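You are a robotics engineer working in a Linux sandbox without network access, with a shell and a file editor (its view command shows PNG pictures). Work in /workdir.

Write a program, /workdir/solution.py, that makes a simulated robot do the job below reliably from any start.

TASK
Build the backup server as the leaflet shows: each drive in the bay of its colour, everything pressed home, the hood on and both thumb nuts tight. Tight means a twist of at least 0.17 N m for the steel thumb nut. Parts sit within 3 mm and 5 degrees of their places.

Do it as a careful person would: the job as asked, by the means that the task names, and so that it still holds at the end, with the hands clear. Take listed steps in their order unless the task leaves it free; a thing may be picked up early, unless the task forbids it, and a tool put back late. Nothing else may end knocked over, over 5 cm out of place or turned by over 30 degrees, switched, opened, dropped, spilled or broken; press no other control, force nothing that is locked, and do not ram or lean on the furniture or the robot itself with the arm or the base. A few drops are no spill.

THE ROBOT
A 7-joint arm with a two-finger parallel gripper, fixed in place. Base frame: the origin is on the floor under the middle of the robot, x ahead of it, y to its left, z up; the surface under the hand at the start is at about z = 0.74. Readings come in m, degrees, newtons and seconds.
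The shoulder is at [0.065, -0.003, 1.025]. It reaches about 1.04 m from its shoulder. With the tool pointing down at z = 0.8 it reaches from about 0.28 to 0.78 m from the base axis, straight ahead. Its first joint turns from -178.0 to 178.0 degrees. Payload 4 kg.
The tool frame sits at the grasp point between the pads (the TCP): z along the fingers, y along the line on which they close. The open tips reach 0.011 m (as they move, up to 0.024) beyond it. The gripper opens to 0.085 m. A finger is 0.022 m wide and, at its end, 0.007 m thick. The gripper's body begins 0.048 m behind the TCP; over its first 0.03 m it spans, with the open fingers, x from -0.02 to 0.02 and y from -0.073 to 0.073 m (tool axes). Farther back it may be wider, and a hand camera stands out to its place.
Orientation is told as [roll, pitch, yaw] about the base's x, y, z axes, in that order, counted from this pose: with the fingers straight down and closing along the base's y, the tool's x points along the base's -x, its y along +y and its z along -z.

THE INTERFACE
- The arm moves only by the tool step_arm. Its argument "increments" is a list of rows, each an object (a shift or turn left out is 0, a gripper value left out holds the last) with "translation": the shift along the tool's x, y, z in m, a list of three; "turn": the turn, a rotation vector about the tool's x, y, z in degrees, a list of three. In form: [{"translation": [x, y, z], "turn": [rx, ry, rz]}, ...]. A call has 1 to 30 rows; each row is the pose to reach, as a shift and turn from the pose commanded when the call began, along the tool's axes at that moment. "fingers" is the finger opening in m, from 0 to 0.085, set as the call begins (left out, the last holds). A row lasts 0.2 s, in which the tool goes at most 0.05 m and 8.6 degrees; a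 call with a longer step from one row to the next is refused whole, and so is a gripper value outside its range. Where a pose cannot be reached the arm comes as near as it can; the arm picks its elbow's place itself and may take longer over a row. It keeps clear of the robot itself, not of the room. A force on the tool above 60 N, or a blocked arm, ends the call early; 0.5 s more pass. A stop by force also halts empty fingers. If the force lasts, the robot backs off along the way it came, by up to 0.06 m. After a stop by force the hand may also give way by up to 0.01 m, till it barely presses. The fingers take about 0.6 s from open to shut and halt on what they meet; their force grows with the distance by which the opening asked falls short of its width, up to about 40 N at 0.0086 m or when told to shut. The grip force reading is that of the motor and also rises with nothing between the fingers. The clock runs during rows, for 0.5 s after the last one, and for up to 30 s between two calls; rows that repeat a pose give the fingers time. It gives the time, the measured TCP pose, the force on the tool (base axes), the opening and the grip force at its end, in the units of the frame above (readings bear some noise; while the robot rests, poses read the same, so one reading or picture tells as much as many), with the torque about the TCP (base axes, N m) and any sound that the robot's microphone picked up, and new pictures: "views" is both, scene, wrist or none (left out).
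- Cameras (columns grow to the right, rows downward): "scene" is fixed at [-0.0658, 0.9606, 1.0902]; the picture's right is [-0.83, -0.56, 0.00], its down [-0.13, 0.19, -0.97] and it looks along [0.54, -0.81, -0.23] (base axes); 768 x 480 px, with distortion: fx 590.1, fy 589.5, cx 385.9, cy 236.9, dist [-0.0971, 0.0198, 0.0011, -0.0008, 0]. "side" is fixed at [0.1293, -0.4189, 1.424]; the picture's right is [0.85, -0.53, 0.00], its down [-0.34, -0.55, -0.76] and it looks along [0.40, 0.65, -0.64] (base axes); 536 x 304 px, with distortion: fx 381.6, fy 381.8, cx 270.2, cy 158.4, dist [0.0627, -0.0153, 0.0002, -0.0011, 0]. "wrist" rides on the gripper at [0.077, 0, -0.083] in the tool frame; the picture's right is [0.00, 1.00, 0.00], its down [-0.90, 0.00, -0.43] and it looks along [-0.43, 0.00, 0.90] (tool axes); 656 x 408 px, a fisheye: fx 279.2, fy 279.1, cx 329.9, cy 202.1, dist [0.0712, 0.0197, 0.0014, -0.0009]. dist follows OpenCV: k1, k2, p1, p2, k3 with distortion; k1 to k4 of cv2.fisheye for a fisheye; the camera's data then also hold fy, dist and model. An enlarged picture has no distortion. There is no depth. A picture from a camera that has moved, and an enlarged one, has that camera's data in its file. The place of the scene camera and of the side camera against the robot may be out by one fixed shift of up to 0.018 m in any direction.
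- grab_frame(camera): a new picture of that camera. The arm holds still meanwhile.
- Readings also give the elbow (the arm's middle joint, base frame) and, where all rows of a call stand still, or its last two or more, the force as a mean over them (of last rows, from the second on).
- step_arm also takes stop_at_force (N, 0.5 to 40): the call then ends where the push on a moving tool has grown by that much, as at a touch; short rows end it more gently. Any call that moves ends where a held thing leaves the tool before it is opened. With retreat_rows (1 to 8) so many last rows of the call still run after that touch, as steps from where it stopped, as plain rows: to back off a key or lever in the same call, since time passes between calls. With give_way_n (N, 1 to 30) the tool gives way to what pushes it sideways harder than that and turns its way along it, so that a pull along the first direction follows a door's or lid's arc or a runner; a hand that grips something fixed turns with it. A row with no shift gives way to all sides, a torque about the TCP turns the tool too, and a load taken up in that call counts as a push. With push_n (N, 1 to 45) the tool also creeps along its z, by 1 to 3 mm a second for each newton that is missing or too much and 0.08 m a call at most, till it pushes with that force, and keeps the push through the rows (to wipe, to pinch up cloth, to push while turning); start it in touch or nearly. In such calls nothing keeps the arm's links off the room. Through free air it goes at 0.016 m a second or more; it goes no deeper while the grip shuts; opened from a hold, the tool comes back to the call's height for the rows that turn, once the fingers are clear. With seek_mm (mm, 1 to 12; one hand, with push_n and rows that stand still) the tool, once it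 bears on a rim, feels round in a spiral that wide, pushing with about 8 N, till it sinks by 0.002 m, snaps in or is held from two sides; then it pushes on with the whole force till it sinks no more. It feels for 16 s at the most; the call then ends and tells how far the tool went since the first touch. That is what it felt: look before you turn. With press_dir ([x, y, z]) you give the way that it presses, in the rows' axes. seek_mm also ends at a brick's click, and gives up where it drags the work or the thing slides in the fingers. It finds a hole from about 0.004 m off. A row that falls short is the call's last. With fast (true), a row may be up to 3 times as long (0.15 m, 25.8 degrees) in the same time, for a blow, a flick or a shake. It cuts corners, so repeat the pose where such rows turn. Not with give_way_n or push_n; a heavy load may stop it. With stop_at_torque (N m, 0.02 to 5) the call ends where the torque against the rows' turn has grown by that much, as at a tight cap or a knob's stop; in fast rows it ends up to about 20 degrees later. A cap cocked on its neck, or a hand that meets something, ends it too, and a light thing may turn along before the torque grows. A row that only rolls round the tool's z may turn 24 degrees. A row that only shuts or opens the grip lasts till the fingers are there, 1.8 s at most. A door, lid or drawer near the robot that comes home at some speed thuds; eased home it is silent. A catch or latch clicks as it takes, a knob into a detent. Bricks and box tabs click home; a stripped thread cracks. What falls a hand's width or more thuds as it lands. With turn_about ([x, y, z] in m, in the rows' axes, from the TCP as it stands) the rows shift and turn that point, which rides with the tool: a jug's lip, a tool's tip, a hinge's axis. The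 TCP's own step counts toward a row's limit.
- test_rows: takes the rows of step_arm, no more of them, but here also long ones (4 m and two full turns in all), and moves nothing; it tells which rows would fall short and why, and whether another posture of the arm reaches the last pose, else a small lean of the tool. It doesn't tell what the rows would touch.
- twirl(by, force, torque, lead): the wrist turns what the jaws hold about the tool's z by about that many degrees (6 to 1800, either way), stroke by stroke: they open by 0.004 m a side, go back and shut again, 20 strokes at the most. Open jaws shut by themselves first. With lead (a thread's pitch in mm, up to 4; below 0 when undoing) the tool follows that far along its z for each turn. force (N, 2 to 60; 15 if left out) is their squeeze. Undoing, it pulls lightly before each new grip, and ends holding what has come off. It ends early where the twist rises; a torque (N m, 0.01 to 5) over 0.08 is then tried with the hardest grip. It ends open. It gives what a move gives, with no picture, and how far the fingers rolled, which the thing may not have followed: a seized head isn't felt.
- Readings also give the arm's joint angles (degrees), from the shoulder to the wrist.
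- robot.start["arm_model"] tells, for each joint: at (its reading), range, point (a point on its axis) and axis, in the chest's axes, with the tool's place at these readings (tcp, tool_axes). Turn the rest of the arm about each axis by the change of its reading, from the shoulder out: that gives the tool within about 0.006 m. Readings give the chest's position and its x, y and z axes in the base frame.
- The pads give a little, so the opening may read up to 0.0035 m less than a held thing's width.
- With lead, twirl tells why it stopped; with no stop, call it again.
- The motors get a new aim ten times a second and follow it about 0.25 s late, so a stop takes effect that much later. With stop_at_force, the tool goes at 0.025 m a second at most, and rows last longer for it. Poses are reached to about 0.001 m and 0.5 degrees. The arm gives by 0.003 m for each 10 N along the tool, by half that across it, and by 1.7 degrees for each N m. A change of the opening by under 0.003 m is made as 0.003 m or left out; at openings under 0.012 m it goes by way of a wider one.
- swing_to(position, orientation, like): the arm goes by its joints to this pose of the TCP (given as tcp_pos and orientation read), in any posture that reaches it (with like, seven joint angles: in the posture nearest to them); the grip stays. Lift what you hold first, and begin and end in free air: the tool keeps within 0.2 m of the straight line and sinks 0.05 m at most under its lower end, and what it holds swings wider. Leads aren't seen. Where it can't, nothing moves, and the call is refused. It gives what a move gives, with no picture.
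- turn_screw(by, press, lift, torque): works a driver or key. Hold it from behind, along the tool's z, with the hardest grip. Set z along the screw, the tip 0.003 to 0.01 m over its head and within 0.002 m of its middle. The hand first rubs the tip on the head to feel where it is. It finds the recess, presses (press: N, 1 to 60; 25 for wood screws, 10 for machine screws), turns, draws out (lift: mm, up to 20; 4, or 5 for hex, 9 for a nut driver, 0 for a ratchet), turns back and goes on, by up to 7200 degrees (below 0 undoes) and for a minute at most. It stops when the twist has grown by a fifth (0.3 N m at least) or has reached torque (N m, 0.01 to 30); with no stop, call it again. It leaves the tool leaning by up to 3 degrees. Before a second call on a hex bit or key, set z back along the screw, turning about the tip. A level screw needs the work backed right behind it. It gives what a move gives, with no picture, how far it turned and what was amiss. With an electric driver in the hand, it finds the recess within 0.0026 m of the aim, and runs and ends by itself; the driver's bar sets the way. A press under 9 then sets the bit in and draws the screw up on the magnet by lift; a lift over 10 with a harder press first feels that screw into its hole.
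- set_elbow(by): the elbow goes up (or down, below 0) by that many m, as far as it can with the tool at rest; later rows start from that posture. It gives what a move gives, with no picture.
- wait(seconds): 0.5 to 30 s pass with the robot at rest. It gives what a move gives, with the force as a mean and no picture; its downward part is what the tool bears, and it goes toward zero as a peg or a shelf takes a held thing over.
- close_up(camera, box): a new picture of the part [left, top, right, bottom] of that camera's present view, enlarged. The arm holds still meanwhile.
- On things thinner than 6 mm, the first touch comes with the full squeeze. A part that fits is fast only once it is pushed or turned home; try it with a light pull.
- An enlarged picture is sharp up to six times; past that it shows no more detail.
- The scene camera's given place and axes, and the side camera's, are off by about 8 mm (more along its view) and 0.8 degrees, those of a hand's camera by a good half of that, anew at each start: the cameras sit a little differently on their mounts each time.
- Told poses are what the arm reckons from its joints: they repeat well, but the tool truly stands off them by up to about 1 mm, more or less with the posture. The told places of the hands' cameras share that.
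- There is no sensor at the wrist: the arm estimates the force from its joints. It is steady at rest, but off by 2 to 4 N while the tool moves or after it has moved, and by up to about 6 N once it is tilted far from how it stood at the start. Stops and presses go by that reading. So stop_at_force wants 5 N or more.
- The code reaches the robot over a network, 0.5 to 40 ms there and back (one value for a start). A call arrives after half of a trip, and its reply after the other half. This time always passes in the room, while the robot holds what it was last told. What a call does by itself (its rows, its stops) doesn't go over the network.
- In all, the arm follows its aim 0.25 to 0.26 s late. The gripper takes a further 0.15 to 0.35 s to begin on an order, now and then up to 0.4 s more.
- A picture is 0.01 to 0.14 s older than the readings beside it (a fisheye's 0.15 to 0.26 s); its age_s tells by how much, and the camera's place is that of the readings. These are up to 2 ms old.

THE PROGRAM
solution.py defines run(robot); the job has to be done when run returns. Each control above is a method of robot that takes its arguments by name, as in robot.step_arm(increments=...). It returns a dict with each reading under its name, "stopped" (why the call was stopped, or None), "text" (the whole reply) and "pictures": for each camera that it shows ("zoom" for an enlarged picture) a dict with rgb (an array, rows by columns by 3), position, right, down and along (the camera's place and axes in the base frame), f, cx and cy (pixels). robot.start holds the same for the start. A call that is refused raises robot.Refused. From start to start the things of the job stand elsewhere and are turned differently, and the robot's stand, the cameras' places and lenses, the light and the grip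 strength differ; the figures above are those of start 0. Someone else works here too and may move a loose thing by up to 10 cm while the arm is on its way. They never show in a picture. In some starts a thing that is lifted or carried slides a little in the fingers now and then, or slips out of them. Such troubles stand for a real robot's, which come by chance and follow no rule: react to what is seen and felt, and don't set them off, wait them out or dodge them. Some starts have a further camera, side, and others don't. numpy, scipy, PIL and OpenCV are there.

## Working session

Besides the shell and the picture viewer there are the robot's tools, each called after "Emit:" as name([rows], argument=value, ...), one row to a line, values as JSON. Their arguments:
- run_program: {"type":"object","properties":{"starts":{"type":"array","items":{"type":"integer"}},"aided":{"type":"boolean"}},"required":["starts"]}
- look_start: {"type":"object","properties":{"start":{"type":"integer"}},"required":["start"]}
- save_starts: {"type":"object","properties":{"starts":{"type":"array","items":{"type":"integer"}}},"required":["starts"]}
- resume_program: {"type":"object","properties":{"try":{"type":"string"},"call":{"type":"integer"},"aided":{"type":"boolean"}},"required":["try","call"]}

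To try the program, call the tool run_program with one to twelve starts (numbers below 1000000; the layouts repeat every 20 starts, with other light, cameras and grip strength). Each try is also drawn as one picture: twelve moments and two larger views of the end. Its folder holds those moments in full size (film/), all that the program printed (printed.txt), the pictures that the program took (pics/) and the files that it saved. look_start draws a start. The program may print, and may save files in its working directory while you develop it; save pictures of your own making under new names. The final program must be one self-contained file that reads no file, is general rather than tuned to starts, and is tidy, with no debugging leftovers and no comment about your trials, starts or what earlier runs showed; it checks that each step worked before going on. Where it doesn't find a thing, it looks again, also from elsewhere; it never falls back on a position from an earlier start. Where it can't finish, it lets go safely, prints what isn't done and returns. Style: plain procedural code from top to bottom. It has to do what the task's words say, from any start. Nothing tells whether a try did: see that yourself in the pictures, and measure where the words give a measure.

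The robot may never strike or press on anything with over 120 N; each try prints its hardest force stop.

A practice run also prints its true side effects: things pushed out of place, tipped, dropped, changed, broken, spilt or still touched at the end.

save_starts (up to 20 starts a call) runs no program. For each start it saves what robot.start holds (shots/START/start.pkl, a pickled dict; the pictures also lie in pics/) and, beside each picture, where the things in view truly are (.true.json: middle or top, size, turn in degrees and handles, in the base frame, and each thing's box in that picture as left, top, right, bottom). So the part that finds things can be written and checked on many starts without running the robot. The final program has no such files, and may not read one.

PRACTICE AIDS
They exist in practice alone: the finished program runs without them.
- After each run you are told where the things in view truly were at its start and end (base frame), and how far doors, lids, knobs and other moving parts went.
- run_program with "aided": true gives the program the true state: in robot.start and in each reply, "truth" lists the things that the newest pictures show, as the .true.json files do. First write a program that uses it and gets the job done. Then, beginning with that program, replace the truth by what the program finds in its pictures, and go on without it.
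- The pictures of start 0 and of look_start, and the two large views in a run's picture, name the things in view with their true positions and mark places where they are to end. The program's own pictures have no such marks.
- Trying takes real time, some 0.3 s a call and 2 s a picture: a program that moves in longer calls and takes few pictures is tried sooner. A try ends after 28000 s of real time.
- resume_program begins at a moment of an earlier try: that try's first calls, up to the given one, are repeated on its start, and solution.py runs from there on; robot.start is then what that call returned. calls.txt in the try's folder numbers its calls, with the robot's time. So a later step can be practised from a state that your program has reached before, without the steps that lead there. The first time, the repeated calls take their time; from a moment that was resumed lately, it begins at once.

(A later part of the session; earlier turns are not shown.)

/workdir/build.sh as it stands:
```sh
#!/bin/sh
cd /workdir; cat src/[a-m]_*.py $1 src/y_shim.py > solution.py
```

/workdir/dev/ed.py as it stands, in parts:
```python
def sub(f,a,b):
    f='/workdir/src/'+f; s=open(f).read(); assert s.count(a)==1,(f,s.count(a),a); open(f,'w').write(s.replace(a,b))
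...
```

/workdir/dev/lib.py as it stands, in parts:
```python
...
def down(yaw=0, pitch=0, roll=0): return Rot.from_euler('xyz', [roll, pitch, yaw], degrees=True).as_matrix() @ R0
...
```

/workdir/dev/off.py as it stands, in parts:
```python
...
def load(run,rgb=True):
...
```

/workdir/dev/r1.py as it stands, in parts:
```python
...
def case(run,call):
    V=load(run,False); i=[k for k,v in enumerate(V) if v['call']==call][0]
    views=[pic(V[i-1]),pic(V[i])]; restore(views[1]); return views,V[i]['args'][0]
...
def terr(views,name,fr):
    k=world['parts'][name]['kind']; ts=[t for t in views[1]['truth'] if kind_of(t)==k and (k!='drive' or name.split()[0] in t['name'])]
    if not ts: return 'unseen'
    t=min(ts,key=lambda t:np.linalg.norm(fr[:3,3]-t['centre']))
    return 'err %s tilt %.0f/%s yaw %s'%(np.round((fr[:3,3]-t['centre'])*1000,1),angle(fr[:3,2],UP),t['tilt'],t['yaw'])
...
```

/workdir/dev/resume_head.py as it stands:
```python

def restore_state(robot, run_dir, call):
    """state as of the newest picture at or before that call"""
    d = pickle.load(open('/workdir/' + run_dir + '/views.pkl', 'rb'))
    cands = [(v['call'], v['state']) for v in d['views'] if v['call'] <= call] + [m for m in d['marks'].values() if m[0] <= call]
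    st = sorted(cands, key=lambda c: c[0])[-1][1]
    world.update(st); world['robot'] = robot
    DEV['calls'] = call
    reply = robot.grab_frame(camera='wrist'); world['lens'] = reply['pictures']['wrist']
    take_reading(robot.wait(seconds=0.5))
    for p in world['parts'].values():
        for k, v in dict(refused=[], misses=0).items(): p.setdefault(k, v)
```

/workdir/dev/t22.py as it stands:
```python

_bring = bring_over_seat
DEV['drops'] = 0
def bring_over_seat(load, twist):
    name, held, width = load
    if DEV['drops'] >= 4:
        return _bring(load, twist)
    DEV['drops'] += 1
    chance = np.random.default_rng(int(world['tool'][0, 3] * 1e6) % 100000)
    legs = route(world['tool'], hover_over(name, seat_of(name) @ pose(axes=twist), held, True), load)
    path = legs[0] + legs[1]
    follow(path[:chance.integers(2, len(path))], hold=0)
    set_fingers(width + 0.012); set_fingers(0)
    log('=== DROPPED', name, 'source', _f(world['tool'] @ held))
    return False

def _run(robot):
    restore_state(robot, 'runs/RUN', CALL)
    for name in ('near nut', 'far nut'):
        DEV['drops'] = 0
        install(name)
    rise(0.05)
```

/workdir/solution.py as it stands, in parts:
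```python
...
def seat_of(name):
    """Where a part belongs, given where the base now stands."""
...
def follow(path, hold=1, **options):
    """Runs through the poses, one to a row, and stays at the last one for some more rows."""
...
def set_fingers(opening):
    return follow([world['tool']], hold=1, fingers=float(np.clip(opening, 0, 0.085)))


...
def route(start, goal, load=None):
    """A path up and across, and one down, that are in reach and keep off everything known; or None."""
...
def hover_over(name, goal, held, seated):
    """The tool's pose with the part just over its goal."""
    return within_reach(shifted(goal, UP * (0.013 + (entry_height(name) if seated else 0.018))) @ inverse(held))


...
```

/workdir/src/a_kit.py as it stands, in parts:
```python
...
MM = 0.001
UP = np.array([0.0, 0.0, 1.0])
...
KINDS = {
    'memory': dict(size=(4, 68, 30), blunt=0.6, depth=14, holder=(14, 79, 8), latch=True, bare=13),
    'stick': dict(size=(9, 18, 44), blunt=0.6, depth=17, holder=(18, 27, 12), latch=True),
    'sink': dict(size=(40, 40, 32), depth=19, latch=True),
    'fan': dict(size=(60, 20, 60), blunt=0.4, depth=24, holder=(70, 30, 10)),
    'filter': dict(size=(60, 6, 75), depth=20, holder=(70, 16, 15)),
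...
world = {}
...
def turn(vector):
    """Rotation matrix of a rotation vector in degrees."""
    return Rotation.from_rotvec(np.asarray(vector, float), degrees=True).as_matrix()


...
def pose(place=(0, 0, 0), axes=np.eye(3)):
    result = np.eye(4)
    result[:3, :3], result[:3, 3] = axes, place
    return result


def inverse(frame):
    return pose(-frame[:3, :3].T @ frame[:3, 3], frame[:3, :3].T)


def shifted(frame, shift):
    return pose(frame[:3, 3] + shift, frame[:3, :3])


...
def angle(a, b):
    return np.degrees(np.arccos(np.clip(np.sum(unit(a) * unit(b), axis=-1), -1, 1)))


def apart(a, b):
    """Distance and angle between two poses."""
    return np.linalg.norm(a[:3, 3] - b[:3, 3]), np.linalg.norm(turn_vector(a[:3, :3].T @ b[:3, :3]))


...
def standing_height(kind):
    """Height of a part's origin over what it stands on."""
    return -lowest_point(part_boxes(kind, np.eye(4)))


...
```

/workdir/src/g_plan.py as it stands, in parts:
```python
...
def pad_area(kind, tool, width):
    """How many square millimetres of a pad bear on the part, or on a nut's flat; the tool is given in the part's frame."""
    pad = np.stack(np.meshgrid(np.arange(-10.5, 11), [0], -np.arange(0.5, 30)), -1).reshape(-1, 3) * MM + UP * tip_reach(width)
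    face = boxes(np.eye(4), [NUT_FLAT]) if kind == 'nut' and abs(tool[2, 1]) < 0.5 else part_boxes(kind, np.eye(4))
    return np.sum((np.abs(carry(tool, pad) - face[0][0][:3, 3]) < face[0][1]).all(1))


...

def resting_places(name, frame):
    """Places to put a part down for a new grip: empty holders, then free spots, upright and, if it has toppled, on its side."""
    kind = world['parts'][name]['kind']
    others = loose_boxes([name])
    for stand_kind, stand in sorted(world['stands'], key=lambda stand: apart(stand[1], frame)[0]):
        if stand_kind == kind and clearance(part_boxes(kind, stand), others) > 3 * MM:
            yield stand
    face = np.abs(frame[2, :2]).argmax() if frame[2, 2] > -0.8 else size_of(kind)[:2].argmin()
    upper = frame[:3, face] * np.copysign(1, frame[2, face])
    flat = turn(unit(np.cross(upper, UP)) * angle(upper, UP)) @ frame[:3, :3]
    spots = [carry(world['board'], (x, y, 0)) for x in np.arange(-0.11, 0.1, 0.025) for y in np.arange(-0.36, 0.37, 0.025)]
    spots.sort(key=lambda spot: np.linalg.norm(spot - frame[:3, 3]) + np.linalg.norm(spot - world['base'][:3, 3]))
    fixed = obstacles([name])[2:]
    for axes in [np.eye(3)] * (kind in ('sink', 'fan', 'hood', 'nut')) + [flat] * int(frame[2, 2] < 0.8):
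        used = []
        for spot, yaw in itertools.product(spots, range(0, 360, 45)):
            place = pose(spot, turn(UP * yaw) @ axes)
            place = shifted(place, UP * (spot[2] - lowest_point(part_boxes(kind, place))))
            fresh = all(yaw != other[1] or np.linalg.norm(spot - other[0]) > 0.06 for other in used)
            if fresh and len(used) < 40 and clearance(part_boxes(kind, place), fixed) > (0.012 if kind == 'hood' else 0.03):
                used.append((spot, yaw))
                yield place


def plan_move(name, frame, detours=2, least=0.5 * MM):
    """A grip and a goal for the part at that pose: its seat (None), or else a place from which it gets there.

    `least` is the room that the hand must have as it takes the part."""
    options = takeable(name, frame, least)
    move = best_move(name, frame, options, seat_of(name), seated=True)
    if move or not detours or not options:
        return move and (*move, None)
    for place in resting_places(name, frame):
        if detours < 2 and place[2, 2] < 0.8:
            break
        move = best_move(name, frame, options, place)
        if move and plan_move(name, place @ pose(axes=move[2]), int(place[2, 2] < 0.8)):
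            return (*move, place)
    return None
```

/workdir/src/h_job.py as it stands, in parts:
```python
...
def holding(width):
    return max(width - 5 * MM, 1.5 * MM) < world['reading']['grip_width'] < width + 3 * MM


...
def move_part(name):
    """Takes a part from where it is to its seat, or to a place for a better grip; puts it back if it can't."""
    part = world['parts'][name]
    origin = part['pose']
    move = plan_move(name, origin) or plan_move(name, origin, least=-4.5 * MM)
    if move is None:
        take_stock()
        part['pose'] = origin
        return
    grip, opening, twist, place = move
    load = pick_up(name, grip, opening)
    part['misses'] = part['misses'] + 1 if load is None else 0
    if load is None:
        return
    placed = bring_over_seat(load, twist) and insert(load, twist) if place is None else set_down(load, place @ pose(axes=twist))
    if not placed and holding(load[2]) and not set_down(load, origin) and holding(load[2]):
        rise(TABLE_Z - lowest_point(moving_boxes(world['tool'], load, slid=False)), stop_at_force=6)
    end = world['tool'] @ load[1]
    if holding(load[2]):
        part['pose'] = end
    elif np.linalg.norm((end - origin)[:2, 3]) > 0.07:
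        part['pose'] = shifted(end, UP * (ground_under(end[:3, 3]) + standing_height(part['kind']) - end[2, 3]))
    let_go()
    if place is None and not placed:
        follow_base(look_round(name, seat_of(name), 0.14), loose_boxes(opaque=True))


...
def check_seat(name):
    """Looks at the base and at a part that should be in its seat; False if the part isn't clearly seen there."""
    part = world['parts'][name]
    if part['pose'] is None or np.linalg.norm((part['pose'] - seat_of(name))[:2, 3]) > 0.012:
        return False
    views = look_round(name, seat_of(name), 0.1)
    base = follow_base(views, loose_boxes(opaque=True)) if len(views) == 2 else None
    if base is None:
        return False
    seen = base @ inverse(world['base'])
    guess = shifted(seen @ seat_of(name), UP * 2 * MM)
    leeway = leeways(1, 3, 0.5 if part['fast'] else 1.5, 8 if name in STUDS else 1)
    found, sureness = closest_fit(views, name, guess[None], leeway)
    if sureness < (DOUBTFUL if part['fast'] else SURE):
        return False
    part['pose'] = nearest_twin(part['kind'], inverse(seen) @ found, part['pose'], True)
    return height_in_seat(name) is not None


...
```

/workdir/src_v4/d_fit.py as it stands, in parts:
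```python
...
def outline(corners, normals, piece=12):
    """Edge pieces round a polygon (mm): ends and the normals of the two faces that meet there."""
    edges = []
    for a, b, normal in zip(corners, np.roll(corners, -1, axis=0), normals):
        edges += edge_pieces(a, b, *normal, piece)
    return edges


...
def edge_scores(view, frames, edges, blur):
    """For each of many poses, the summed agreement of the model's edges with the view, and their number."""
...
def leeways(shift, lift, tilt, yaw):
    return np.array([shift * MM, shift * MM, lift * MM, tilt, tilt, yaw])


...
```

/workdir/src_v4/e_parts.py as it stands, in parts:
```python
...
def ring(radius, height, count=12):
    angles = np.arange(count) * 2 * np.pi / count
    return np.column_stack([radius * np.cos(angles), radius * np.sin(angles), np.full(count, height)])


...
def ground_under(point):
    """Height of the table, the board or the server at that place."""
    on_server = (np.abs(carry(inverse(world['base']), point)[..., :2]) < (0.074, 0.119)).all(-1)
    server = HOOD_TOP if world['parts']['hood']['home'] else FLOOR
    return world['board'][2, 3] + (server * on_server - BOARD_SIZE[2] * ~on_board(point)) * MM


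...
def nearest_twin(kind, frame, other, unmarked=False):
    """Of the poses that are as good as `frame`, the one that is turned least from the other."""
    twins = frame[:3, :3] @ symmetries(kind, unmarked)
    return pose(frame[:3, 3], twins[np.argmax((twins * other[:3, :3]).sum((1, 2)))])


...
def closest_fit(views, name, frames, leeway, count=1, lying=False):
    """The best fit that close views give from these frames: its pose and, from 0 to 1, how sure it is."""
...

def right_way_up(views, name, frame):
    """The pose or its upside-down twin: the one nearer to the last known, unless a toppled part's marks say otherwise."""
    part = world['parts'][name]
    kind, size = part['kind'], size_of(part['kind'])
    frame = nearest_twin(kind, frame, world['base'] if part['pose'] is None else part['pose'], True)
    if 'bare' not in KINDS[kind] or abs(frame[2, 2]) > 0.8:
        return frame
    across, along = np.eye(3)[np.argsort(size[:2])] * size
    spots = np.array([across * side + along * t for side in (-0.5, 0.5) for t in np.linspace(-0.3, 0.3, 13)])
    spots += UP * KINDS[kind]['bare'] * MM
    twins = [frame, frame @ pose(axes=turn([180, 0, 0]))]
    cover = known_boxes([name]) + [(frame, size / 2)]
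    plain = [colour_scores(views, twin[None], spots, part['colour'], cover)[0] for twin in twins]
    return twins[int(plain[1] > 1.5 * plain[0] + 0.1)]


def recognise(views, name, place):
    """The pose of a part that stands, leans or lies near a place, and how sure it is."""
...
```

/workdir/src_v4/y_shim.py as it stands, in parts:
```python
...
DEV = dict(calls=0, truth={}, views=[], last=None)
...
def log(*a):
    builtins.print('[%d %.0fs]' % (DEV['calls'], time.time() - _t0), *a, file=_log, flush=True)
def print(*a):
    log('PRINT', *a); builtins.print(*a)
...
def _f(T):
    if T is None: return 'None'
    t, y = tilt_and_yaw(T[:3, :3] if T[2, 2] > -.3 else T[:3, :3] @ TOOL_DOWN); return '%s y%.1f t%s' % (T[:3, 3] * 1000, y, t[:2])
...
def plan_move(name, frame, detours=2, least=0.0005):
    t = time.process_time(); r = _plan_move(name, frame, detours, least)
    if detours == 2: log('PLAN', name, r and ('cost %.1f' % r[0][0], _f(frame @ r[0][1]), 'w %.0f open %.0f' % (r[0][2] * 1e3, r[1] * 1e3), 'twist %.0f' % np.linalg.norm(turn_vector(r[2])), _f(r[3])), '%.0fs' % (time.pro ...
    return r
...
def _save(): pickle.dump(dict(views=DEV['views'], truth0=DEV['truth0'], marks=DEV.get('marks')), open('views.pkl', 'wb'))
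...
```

```bash
cd /workdir && cat > /tmp/e.py <<'E'
exec(open('/workdir/dev/ed.py').read())
sub('e_parts.py','''def right_way_up(views, name, frame):
    """The pose or its upside-down twin: the one nearer to the last known, unless a toppled part's marks say otherwise."""
''','''def nut_way_up(views, name, frame):
    """A nut that seems upright is upside down if the rim of its collar shows on its upper face."""
    over, sureness = closest_fit(views, name, frame[None] @ pose(UP * 3 * MM, turn([180, 0, 0])), leeways(1, 2, 2, 5))
    rim = np.array(outline(ring(6.7, -7.5), [(-UP, -UP)] * 12))
    total, number = sum(np.ravel(edge_scores(view, over[None], rim, 0.4 * MM)) for view in views)
    return over if sureness + 2 * total / (number + 1) > 0.82 else frame


def right_way_up(views, name, frame):
    """The pose or its upside-down twin: the one nearer to the last known, unless the part's marks say otherwise."""
''')
sub('e_parts.py','''    if 'bare' not in KINDS[kind] or abs(frame[2, 2]) > 0.8:
''','''    if kind == 'nut' and frame[2, 2] > 0.8:
        return nut_way_up(views, name, frame)
    if 'bare' not in KINDS[kind] or abs(frame[2, 2]) > 0.8:
''')
sub('h_job.py',"part['pose'] = nearest_twin(part['kind'], inverse(seen) @ found, part['pose'], True)","part['pose'] = inverse(seen) @ right_way_up(views, name, found)")
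sub('h_job.py','''    if holding(load[2]):
        part['pose'] = end
    elif np.linalg.norm((end - origin)[:2, 3]) > 0.07:
        part['pose'] = shifted(end, UP * (ground_under(end[:3, 3]) + standing_height(part['kind']) - end[2, 3]))
''','''    fallen = shifted(end, UP * (ground_under(end[:3, 3]) + standing_height(part['kind']) - end[2, 3]))
    part['pose'] = end if holding(load[2]) else fallen if apart(fallen, origin)[0] > 0.07 else origin
''')
sub('g_plan.py','''"""Places to put a part down for a new grip: empty holders, then free spots, upright and, if it has toppled, on its side."""''',
'''"""Places to put a part down for a new grip: empty holders, then free spots, the most upright first."""''')
sub('g_plan.py',"""    for axes in [np.eye(3)] * (kind in ('sink', 'fan', 'hood', 'nut')) + [flat] * int(frame[2, 2] < 0.8):
""","""    for axes in [np.eye(3), flat, turn([180, 0, 0])][kind not in ('sink', 'fan', 'hood', 'nut'):toppled(frame) + 1]:
""")
sub('g_plan.py','''def resting_places(''','''def toppled(frame):
    """0 for an upright part, 1 for one on its side, 2 for one that is upside down."""
    return int(frame[2, 2] < 0.8) + int(frame[2, 2] < -0.8)


def resting_places(''')
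sub('g_plan.py',"face = np.abs(frame[2, :2]).argmax() if frame[2, 2] > -0.8 else","face = np.abs(frame[2, :2]).argmax() if toppled(frame) < 2 else")
sub('g_plan.py',"detours=2, least","detours=3, least")
sub('g_plan.py',"if detours < 2 and place[2, 2] < 0.8:","if toppled(place) >= detours:")
sub('g_plan.py',"int(place[2, 2] < 0.8)):","toppled(place)):")
sub('y_shim.py',"detours=2, least","detours=3, least")
sub('y_shim.py',"if detours == 2:","if detours == 3:")
E
python /tmp/e.py; sed -n '/^def toppled/,$p' src/g_plan.py; cat > /tmp/a.py <<'E'
exec(open('/workdir/dev/r1.py').read().split("if __name__")[0])
for c in (360,380,388,438,458,493,560,583,676):
    name='near nut' if c<670 else 'far nut'
    views,place=case('runs/030_start100',c); fr,s=recognise(views,name,place); print(c,'%.2f'%s,terr(views,name,fr),end=' ')
    if c in (380,458,583):
      for it in range(4):
        world['parts'][name]['pose']=fr; t0=time.time()
        m=plan_move(name,fr) or plan_move(name,fr,least=-.0045)
        if not m: print('none'); break
        g,o,tw,pl=m; t=fr@g[1]
        print('| area',pad_area('nut',g[1],g[2]),'w %.0f'%(g[2]*1e3),'lean %.0f'%angle(g[1][:3,2],-UP),pl is not None and (np.round(pl[:3,3]*1e3),toppled(pl)),'%.0fs'%(time.time()-t0),end=' ')
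        if pl is None: break
        fr=pl@pose(axes=tw)
    print(flush=True)
E
python /tmp/a.py
```

```text
def toppled(frame):
    """0 for an upright part, 1 for one on its side, 2 for one that is upside down."""
    return int(frame[2, 2] < 0.8) + int(frame[2, 2] < -0.8)


def resting_places(name, frame):
    """Places to put a part down for a new grip: empty holders, then free spots, the most upright first."""
    kind = world['parts'][name]['kind']
    others = loose_boxes([name])
    for stand_kind, stand in sorted(world['stands'], key=lambda stand: apart(stand[1], frame)[0]):
        if stand_kind == kind and clearance(part_boxes(kind, stand), others) > 3 * MM:
            yield stand
    face = np.abs(frame[2, :2]).argmax() if toppled(frame) < 2 else size_of(kind)[:2].argmin()
    upper = frame[:3, face] * np.copysign(1, frame[2, face])
    flat = turn(unit(np.cross(upper, UP)) * angle(upper, UP)) @ frame[:3, :3]
    spots = [carry(world['board'], (x, y, 0)) for x in np.arange(-0.11, 0.1, 0.025) for y in np.arange(-0.36, 0.37, 0.025)]
    spots.sort(key=lambda spot: np.linalg.norm(spot - frame[:3, 3]) + np.linalg.norm(spot - world['base'][:3, 3]))
    fixed = obstacles([name])[2:]
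    for axes in [np.eye(3), flat, turn([180, 0, 0])][kind not in ('sink', 'fan', 'hood', 'nut'):toppled(frame) + 1]:
        used = []
        for spot, yaw in itertools.product(spots, range(0, 360, 45)):
            place = pose(spot, turn(UP * yaw) @ axes)
            place = shifted(place, UP * (spot[2] - lowest_point(part_boxes(kind, place))))
            fresh = all(yaw != other[1] or np.linalg.norm(spot - other[0]) > 0.06 for other in used)
            if fresh and len(used) < 40 and clearance(part_boxes(kind, place), fixed) > (0.012 if kind == 'hood' else 0.03):
                used.append((spot, yaw))
                yield place


def plan_move(name, frame, detours=3, least=0.5 * MM):
    """A grip and a goal for the part at that pose: its seat (None), or else a place from which it gets there.

    `least` is the room that the hand must have as it takes the part."""
    options = takeable(name, frame, least)
    move = best_move(name, frame, options, seat_of(name), seated=True)
    if move or not detours or not options:
        return move and (*move, None)
    for place in resting_places(name, frame):
        if toppled(place) >= detours:
            break
        move = best_move(name, frame, options, place)
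        if move and plan_move(name, place @ pose(axes=move[2]), toppled(place)):
            return (*move, place)
    return None
360 0.85 err [ 0.5 -0.2  0.1] tilt 0/0 yaw -66.0 
380 0.76 err [ 0.4  0.2 -0.1] tilt 180/180 yaw -92.0 | area 45 w 23 lean 135 (array([375., 295., 755.]), 2) 20s | area 36 w 23 lean 135 (array([375., 145., 760.]), 1) 16s | area 46 w 23 lean 60 False 1s 
388 0.80 err [ 0.2  0.2 -0.2] tilt 179/180 yaw -92.0 
438 0.75 err [0.3 0.2 0.4] tilt 179/180 yaw -92.0 
458 0.75 err [-0.5 -0.3 -0. ] tilt 178/180 yaw -98.0 | area 47 w 23 lean 135 (array([375., 295., 755.]), 2) 34s | area 53 w 23 lean 135 (array([451., 420., 760.]), 1) 13s | area 70 w 23 lean 60 False 1s 
493 0.75 err [ 0.4 -0.5  0.3] tilt 178/180 yaw -122.0 
560 0.90 err [ 0.1 -0.  -0.4] tilt 178/180 yaw -115.0 
583 0.86 err [-0.1 -0.6 -0.7] tilt 179/180 yaw -111.0 | area 64 w 23 lean 180 (array([375., 270., 755.]), 2) 22s | area 53 w 23 lean 135 (array([375., 195., 760.]), 1) 6s | area 32 w 23 lean 60 (array([375., 195., 755.]), 0) 3s | area 80 w 23 lean 0 False 2s 
676 0.82 err [ 0.1  0.1 -0.2] tilt 4/0 yaw -135.0 
```

```bash
cd /workdir && cat > /tmp/e.py <<'E'
exec(open('/workdir/dev/ed.py').read())
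sub('g_plan.py',"""    for axes in [np.eye(3), flat, turn([180, 0, 0])][kind not in ('sink', 'fan', 'hood', 'nut'):toppled(frame) + 1]:
""","""    stands_alone = kind in ('sink', 'fan', 'hood', 'nut')
    for axes in [np.eye(3), flat, turn([180, 0, 0])][0 if stands_alone else 1:toppled(frame) + 1]:
""")
E
python /tmp/e.py; sed -n '1p;368,382p' runs/030_start100/calls.txt | tr '\n' ';'; . dev/L.sh; L 030_start100 368 378 150; (cat src/[a-m]_*.py src/y_shim.py dev/resume_head.py; sed "s/RUN/030_start100/; s/CALL/378/; s/DEV\['drops'\] = 0$/DEV['drops'] = 0/; s/        DEV\['drops'\] = 0/        DEV['drops'] = 4 if name == 'near nut' else 1/" dev/t22.py) > solution.py && python -m py_compile solution.py; tail -7 solution.py
```

```text
1 1.8 s step_arm;368 887.9 s step_arm;369 889.2 s step_arm;370 890.5 s step_arm;371 891.8 s step_arm;372 894.1 s step_arm;373 897.3 s step_arm;374 897.3 s close_up;375 900.6 s step_arm;376 900.6 s close_up;377 904.1 s step_arm;378 904.1 s close_up;379 908.1 s step_arm;380 908.1 s close_up;381 913.8 s step_arm;382 919.1 s step_arm;[368]    6 t888 [418.3 309.1 959.8] [0.1, -14.5, -32.8] F [-0.8, -0.6, -1.2] w24.0 J [28, 29, -34, 92, 33, 67, 75]  
[369]    2 fingers=0.0354 t889 [418.4 309.  959.7] [0.1, -14.5, -32.8] F [-1.5, -0.4, -0.6] w35.6 J [28, 29, -34, 92, 33, 67, 75]  
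[370]    2 fingers=0.0 t890 [418.4 309.  959.7] [0.1, -14.5, -32.8] F [-1.6, -0.5, -0.6] w0.0 J [28, 29, -34, 92, 33, 67, 75]  
[370] === DROPPED near nut source [422.8 306.2 938.4] y-17.8 t[0.4 0.4]
[371]    2 fingers=0.006 t892 [418.4 309.  959.7] [0.1, -14.5, -32.8] F [-1.6, -0.4, -0.5] w6.0 J [28, 29, -34, 92, 33, 67, 75]  
[372]    4 stop_at=12.0 t894 [ 418.5  308.7 1000.3] [0.1, -14.5, -32.8] F [0.5, -0.2, -2.4] w6.0 J [27, 27, -35, 87, 31, 73, 78]  
[373]    9 fingers=0.085 t897 [ 431.   302.1 1036.3] [15.2, 12.1, -27.9] F [-0.3, 0.3, -0.5] w84.8 J [-4, 26, -48, 87, 3, 65, 111]  
[375]    14 fingers=0.085 t901 [ 497.5  315.8 1033.3] [-19.8, 18.3, -96.9] F [-1.8, 0.0, 0.1] w84.8 J [8, 41, -30, 59, -7, 88, 55]  
[376] FOLLOW_BASE [508.6 229.8 748.3] y-0.1 t[0. 0.] ERR [-1.4 -0.2  0.3] dyaw -0.1 tilt 0/0 
[376] CHECK_SEAT near nut False  
[377]    13 fingers=0.085 t904 [353.  225.1 970.3] [15.9, -8.3, -64.6] F [0.7, 0.0, -0.9] w84.8 J [20, 8, -32, 118, 25, 47, 49]  

def _run(robot):
    restore_state(robot, 'runs/030_start100', 378)
    for name in ('near nut', 'far nut'):
        DEV['drops'] = 4 if name == 'near nut' else 1
        install(name)
    rise(0.05)
```

Emit:
resume_program(try="030_start100", call=378, aided=true)

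```text
start 100: the program ran to its end; ended at 1817 s after 224 calls; force stops 0; side effects: none; picture: runs/031_start100/film.png
truly, at the start (base frame, m): cooling fan middle [0.382, 0.218, 0.778], turned -86.0 degrees; dust filter middle [0.4, -0.035, 0.785], turned -90.0 degrees; clear server hood middle [0.53, 0.513, 0.825], turned -90.0 degrees; memory module middle [0.385, 0.45, 0.763], turned -90.0 degrees; memory module middle [0.335, 0.45, 0.763], turned -90.0 degrees; heat sink middle [0.417, 0.537, 0.764], turned -14.0 degrees; boot stick middle [0.4, -0.105, 0.77], turned -90.0 degrees; red disk drive middle [0.545, 0.003, 0.798], turned -90.0 degrees; orange disk drive middle [0.545, -0.138, 0.798], turned -90.0 degrees; yellow disk drive middle [0.545, -0.091, 0.798], turned -90.0 degrees; green disk drive middle [0.545, 0.05, 0.798], turned -90.0 degrees; blue disk drive middle [0.545, -0.044, 0.798], turned -90.0 degrees; steel thumb nut middle [0.394, 0.276, 0.755], turned -66.0 degrees; steel thumb nut middle [0.462, -0.033, 0.755], turned -135.0 degrees; server base middle [0.51, 0.23, 0.823], turned -90.0 degrees; blue work board middle [0.46, 0.23, 0.753], turned -90.0 degrees
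truly, at the end (base frame, m): cooling fan middle [0.528, 0.16, 0.808], turned -91.0 degrees; dust filter middle [0.528, 0.129, 0.815], turned -90.0 degrees; clear server hood middle [0.51, 0.23, 0.839], turned -90.0 degrees; memory module middle [0.452, 0.282, 0.793], turned -90.0 degrees; memory module middle [0.479, 0.282, 0.793], turned -90.0 degrees; heat sink middle [0.465, 0.2, 0.794], turned -90.0 degrees; boot stick middle [0.46, 0.14, 0.8], turned -90.0 degrees; red disk drive middle [0.538, 0.328, 0.828], turned -90.0 degrees; orange disk drive middle [0.538, 0.295, 0.828], turned -90.0 degrees; yellow disk drive middle [0.538, 0.262, 0.828], turned -91.0 degrees; green disk drive middle [0.538, 0.229, 0.828], turned -90.0 degrees; blue disk drive middle [0.538, 0.196, 0.828], turned -90.0 degrees; steel thumb nut middle [0.449, 0.336, 0.896], turned -84.0 degrees; steel thumb nut middle [0.571, 0.124, 0.896], turned 128.0 degrees; server leaflet middle [0.744, 0.197, 0.873], turned -93.0 degrees; server base middle [0.51, 0.23, 0.823], turned -90.0 degrees
```

```bash
cd /workdir && grep "RECOGNISE\|PLAN\|===\|FAILED\|TAKE_ST\|TIGHTEN\|CHECK_SEAT.*True" runs/031_start100/log.txt | cut -c1-190
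```

```text
[380 48s] === INSTALL near nut
[384 55s] RECOGNISE near nut 0.86 [394.3 276.4 755.1] y6.1 t[0. 0.] ERR [ 0.3 -0.6  0.1] dyaw -14.9 tilt 0/0 
[384 58s] PLAN near nut ('cost 0.7', '[389.5 278.5 776.1] y-23.9 t[ -6.1 -13.7]', 'w 23 open 37', 'twist 0', 'None') 2s
[404 151s] CHECK_SEAT near nut True h 6.3 ERR [-0.   0.2 -0.1] dyaw -26.4 tilt 1/0 
[412 487s] TIGHTEN near nut True 
[416 496s] CHECK_SEAT near nut True h 0.2 ERR [ 0.2 -0.  -0.2] dyaw -30.4 tilt 0/0 
[416 496s] === DONE near nut
[416 496s] === INSTALL far nut
[420 506s] RECOGNISE far nut 0.94 [461.9 -33.1 755.1] y5.9 t[0. 0.] ERR [-0.1 -0.1  0.1] dyaw 50.9 tilt 0/0 
[420 509s] PLAN far nut ('cost 0.4', '[461.9 -33.1 776.8] y155.9 t[0. 0.]', 'w 23 open 37', 'twist 0', 'None') 3s
[430 537s] === DROPPED far nut source [506.1  29.3 938.2] y3.6 t[-0.1 -0. ]
[440 561s] RECOGNISE far nut 0.89 [495.3  35.3 758.4] y8.5 t[  7.8 -47.7] ERR [ 0.3  0.3 -0.6] dyaw 55.5 tilt 48/49 
[440 562s] PLAN far nut ('cost 1.7', '[487.9  30.9 781.6] y178.3 t[10.9 -9.6]', 'w 23 open 37', 'twist 30', 'None') 1s
[450 588s] === DROPPED far nut source [495.1  35.5 866.5] y8.7 t[  7.7 -47.6]
[460 612s] RECOGNISE far nut 0.75 [457.3  42.2 754.8] y11.1 t[0.5 2.5] ERR [ 0.3  0.2 -0.2] dyaw -15.0 tilt 178/180 (4s)
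[460 614s] PLAN far nut ('cost 1.8', '[469.2  36.7 773.5] y-25.7 t[19.9 43. ]', 'w 23 open 37', 'twist 150', '[374.8 120.4 759.6] y100.2 t[88.6 15.9]') 2s
[476 673s] RECOGNISE far nut 0.82 [378.6 121.2 758.7] y-118.4 t[87.7 19.4] ERR [ 0.6  0.2 -0.3] dyaw -41.4 tilt 90/90 
[476 674s] PLAN far nut ('cost 2.4', '[382.9 102.  773.7] y102.5 t[43.7  9.7]', 'w 23 open 28', 'twist 90', 'None') 1s
[486 702s] === DROPPED far nut source [391.4 120.9 946.2] y-115.3 t[82.3 18.8]
[502 741s] RECOGNISE far nut 0.73 [397.6  98.8 754.4] y42.1 t[-2.   1.4] ERR [-0.4 -0.2 -0.6] dyaw -56.7 tilt 178/180 
[502 743s] PLAN far nut ('cost 1.7', '[400.3  86.9 774.5] y-80.0 t[42.3  9.3]', 'w 23 open 28', 'twist 30', '[374.8 120.4 759.6] y84.8 t[-89.6   8.2]') 2s
[521 821s] RECOGNISE far nut 0.51 [375.  120.4 757.5] y26.2 t[104.  -14.9] ERR [-0.   2.4 -1.5] dyaw -57.8 tilt 105/90 (4s)
[541 868s] TAKE_STOCK far nu:None stands 10 (5s)
[547 890s] RECOGNISE far nut 0.77 [374.9 117.7 758.7] y0.7 t[-89.5   9.5] ERR [-0.1 -0.3 -0.3] dyaw -83.3 tilt 90/90 
[547 893s] PLAN far nut ('cost 1.4', '[371.7 129.7 779.2] y-100.1 t[-31.6 -10.3]', 'w 23 open 28', 'twist 150', '[375.  195.4 755.1] y0.0 t[0. 0.]') 3s
[569 974s] RECOGNISE far nut 0.89 [375.7 195.8 755.1] y-157.7 t[0. 0.] ERR [-0.3 -0.2  0.1] dyaw -65.7 tilt 0/0 
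[569 977s] PLAN far nut ('cost 0.5', '[373.8 197.3 776.6] y-37.7 t[-4.3 -5.5]', 'w 23 open 37', 'twist 180', 'None') 3s
[589 1092s] CHECK_SEAT far nut True h 5.1 ERR [-0.1 -0.2 -1.2] dyaw -41.1 tilt 1/0 
[597 1435s] TIGHTEN far nut True 
[601 1444s] CHECK_SEAT far nut True h -1.0 ERR [-0.  -0.1 -1.4] dyaw -31.6 tilt 0/0 
[601 1444s] === DONE far nut
```

```bash
cd /workdir && cat > dev/t_drop2.py <<'E'

# ---- drop test: each part is let fall once, somewhere on its real route
_bring = bring_over_seat
DEV['dropped'] = set()
DROP = set(DROP_KINDS)
def bring_over_seat(load, twist):
    name, held, width = load
    chance = np.random.default_rng(int(world['tool'][0, 3] * 1e6) % 100000)
    if name in DEV['dropped'] or chance.random() > DROP_KINDS.get(world['parts'][name]['kind'], 0):
        DEV['dropped'].add(name)
        return _bring(load, twist)
    DEV['dropped'].add(name)
    legs = route(world['tool'], hover_over(name, seat_of(name) @ pose(axes=twist), held, True), load)
    path = legs[0] + legs[1]
    count = 1 + int(chance.random() ** 1.3 * (len(path) - 1))
    follow(path[:count], hold=0)
    set_fingers(width + 0.012); set_fingers(0)
    log('=== DROPPED', name, 'source' if count <= 4 else 'seat', _f(world['tool'] @ held))
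    return False
_install2 = install
def install(name):
    start = DEV['calls']
    class Enough(Exception): pass
    global inspect
    keep = inspect
    def limited(n, f):
        if DEV['calls'] - start > 190: raise Enough()
        return keep(n, f)
    inspect = limited
    try:
        _install2(name)
    except Enough:
        log('=== FAILED (gave up)', name); _save()
    inspect = keep
    return name != 'red drive' or all(p['home'] for n, p in world['parts'].items() if p['kind'] not in ('hood', 'nut'))
E
(cat src/[a-m]_*.py src/y_shim.py; echo "DROP_KINDS=dict(memory=1,stick=1,sink=1,fan=1,filter=1,drive=.5,hood=.7,nut=1)"; cat dev/t_drop2.py) > solution.py && python -m py_compile solution.py && echo ok
```

```text
ok
```

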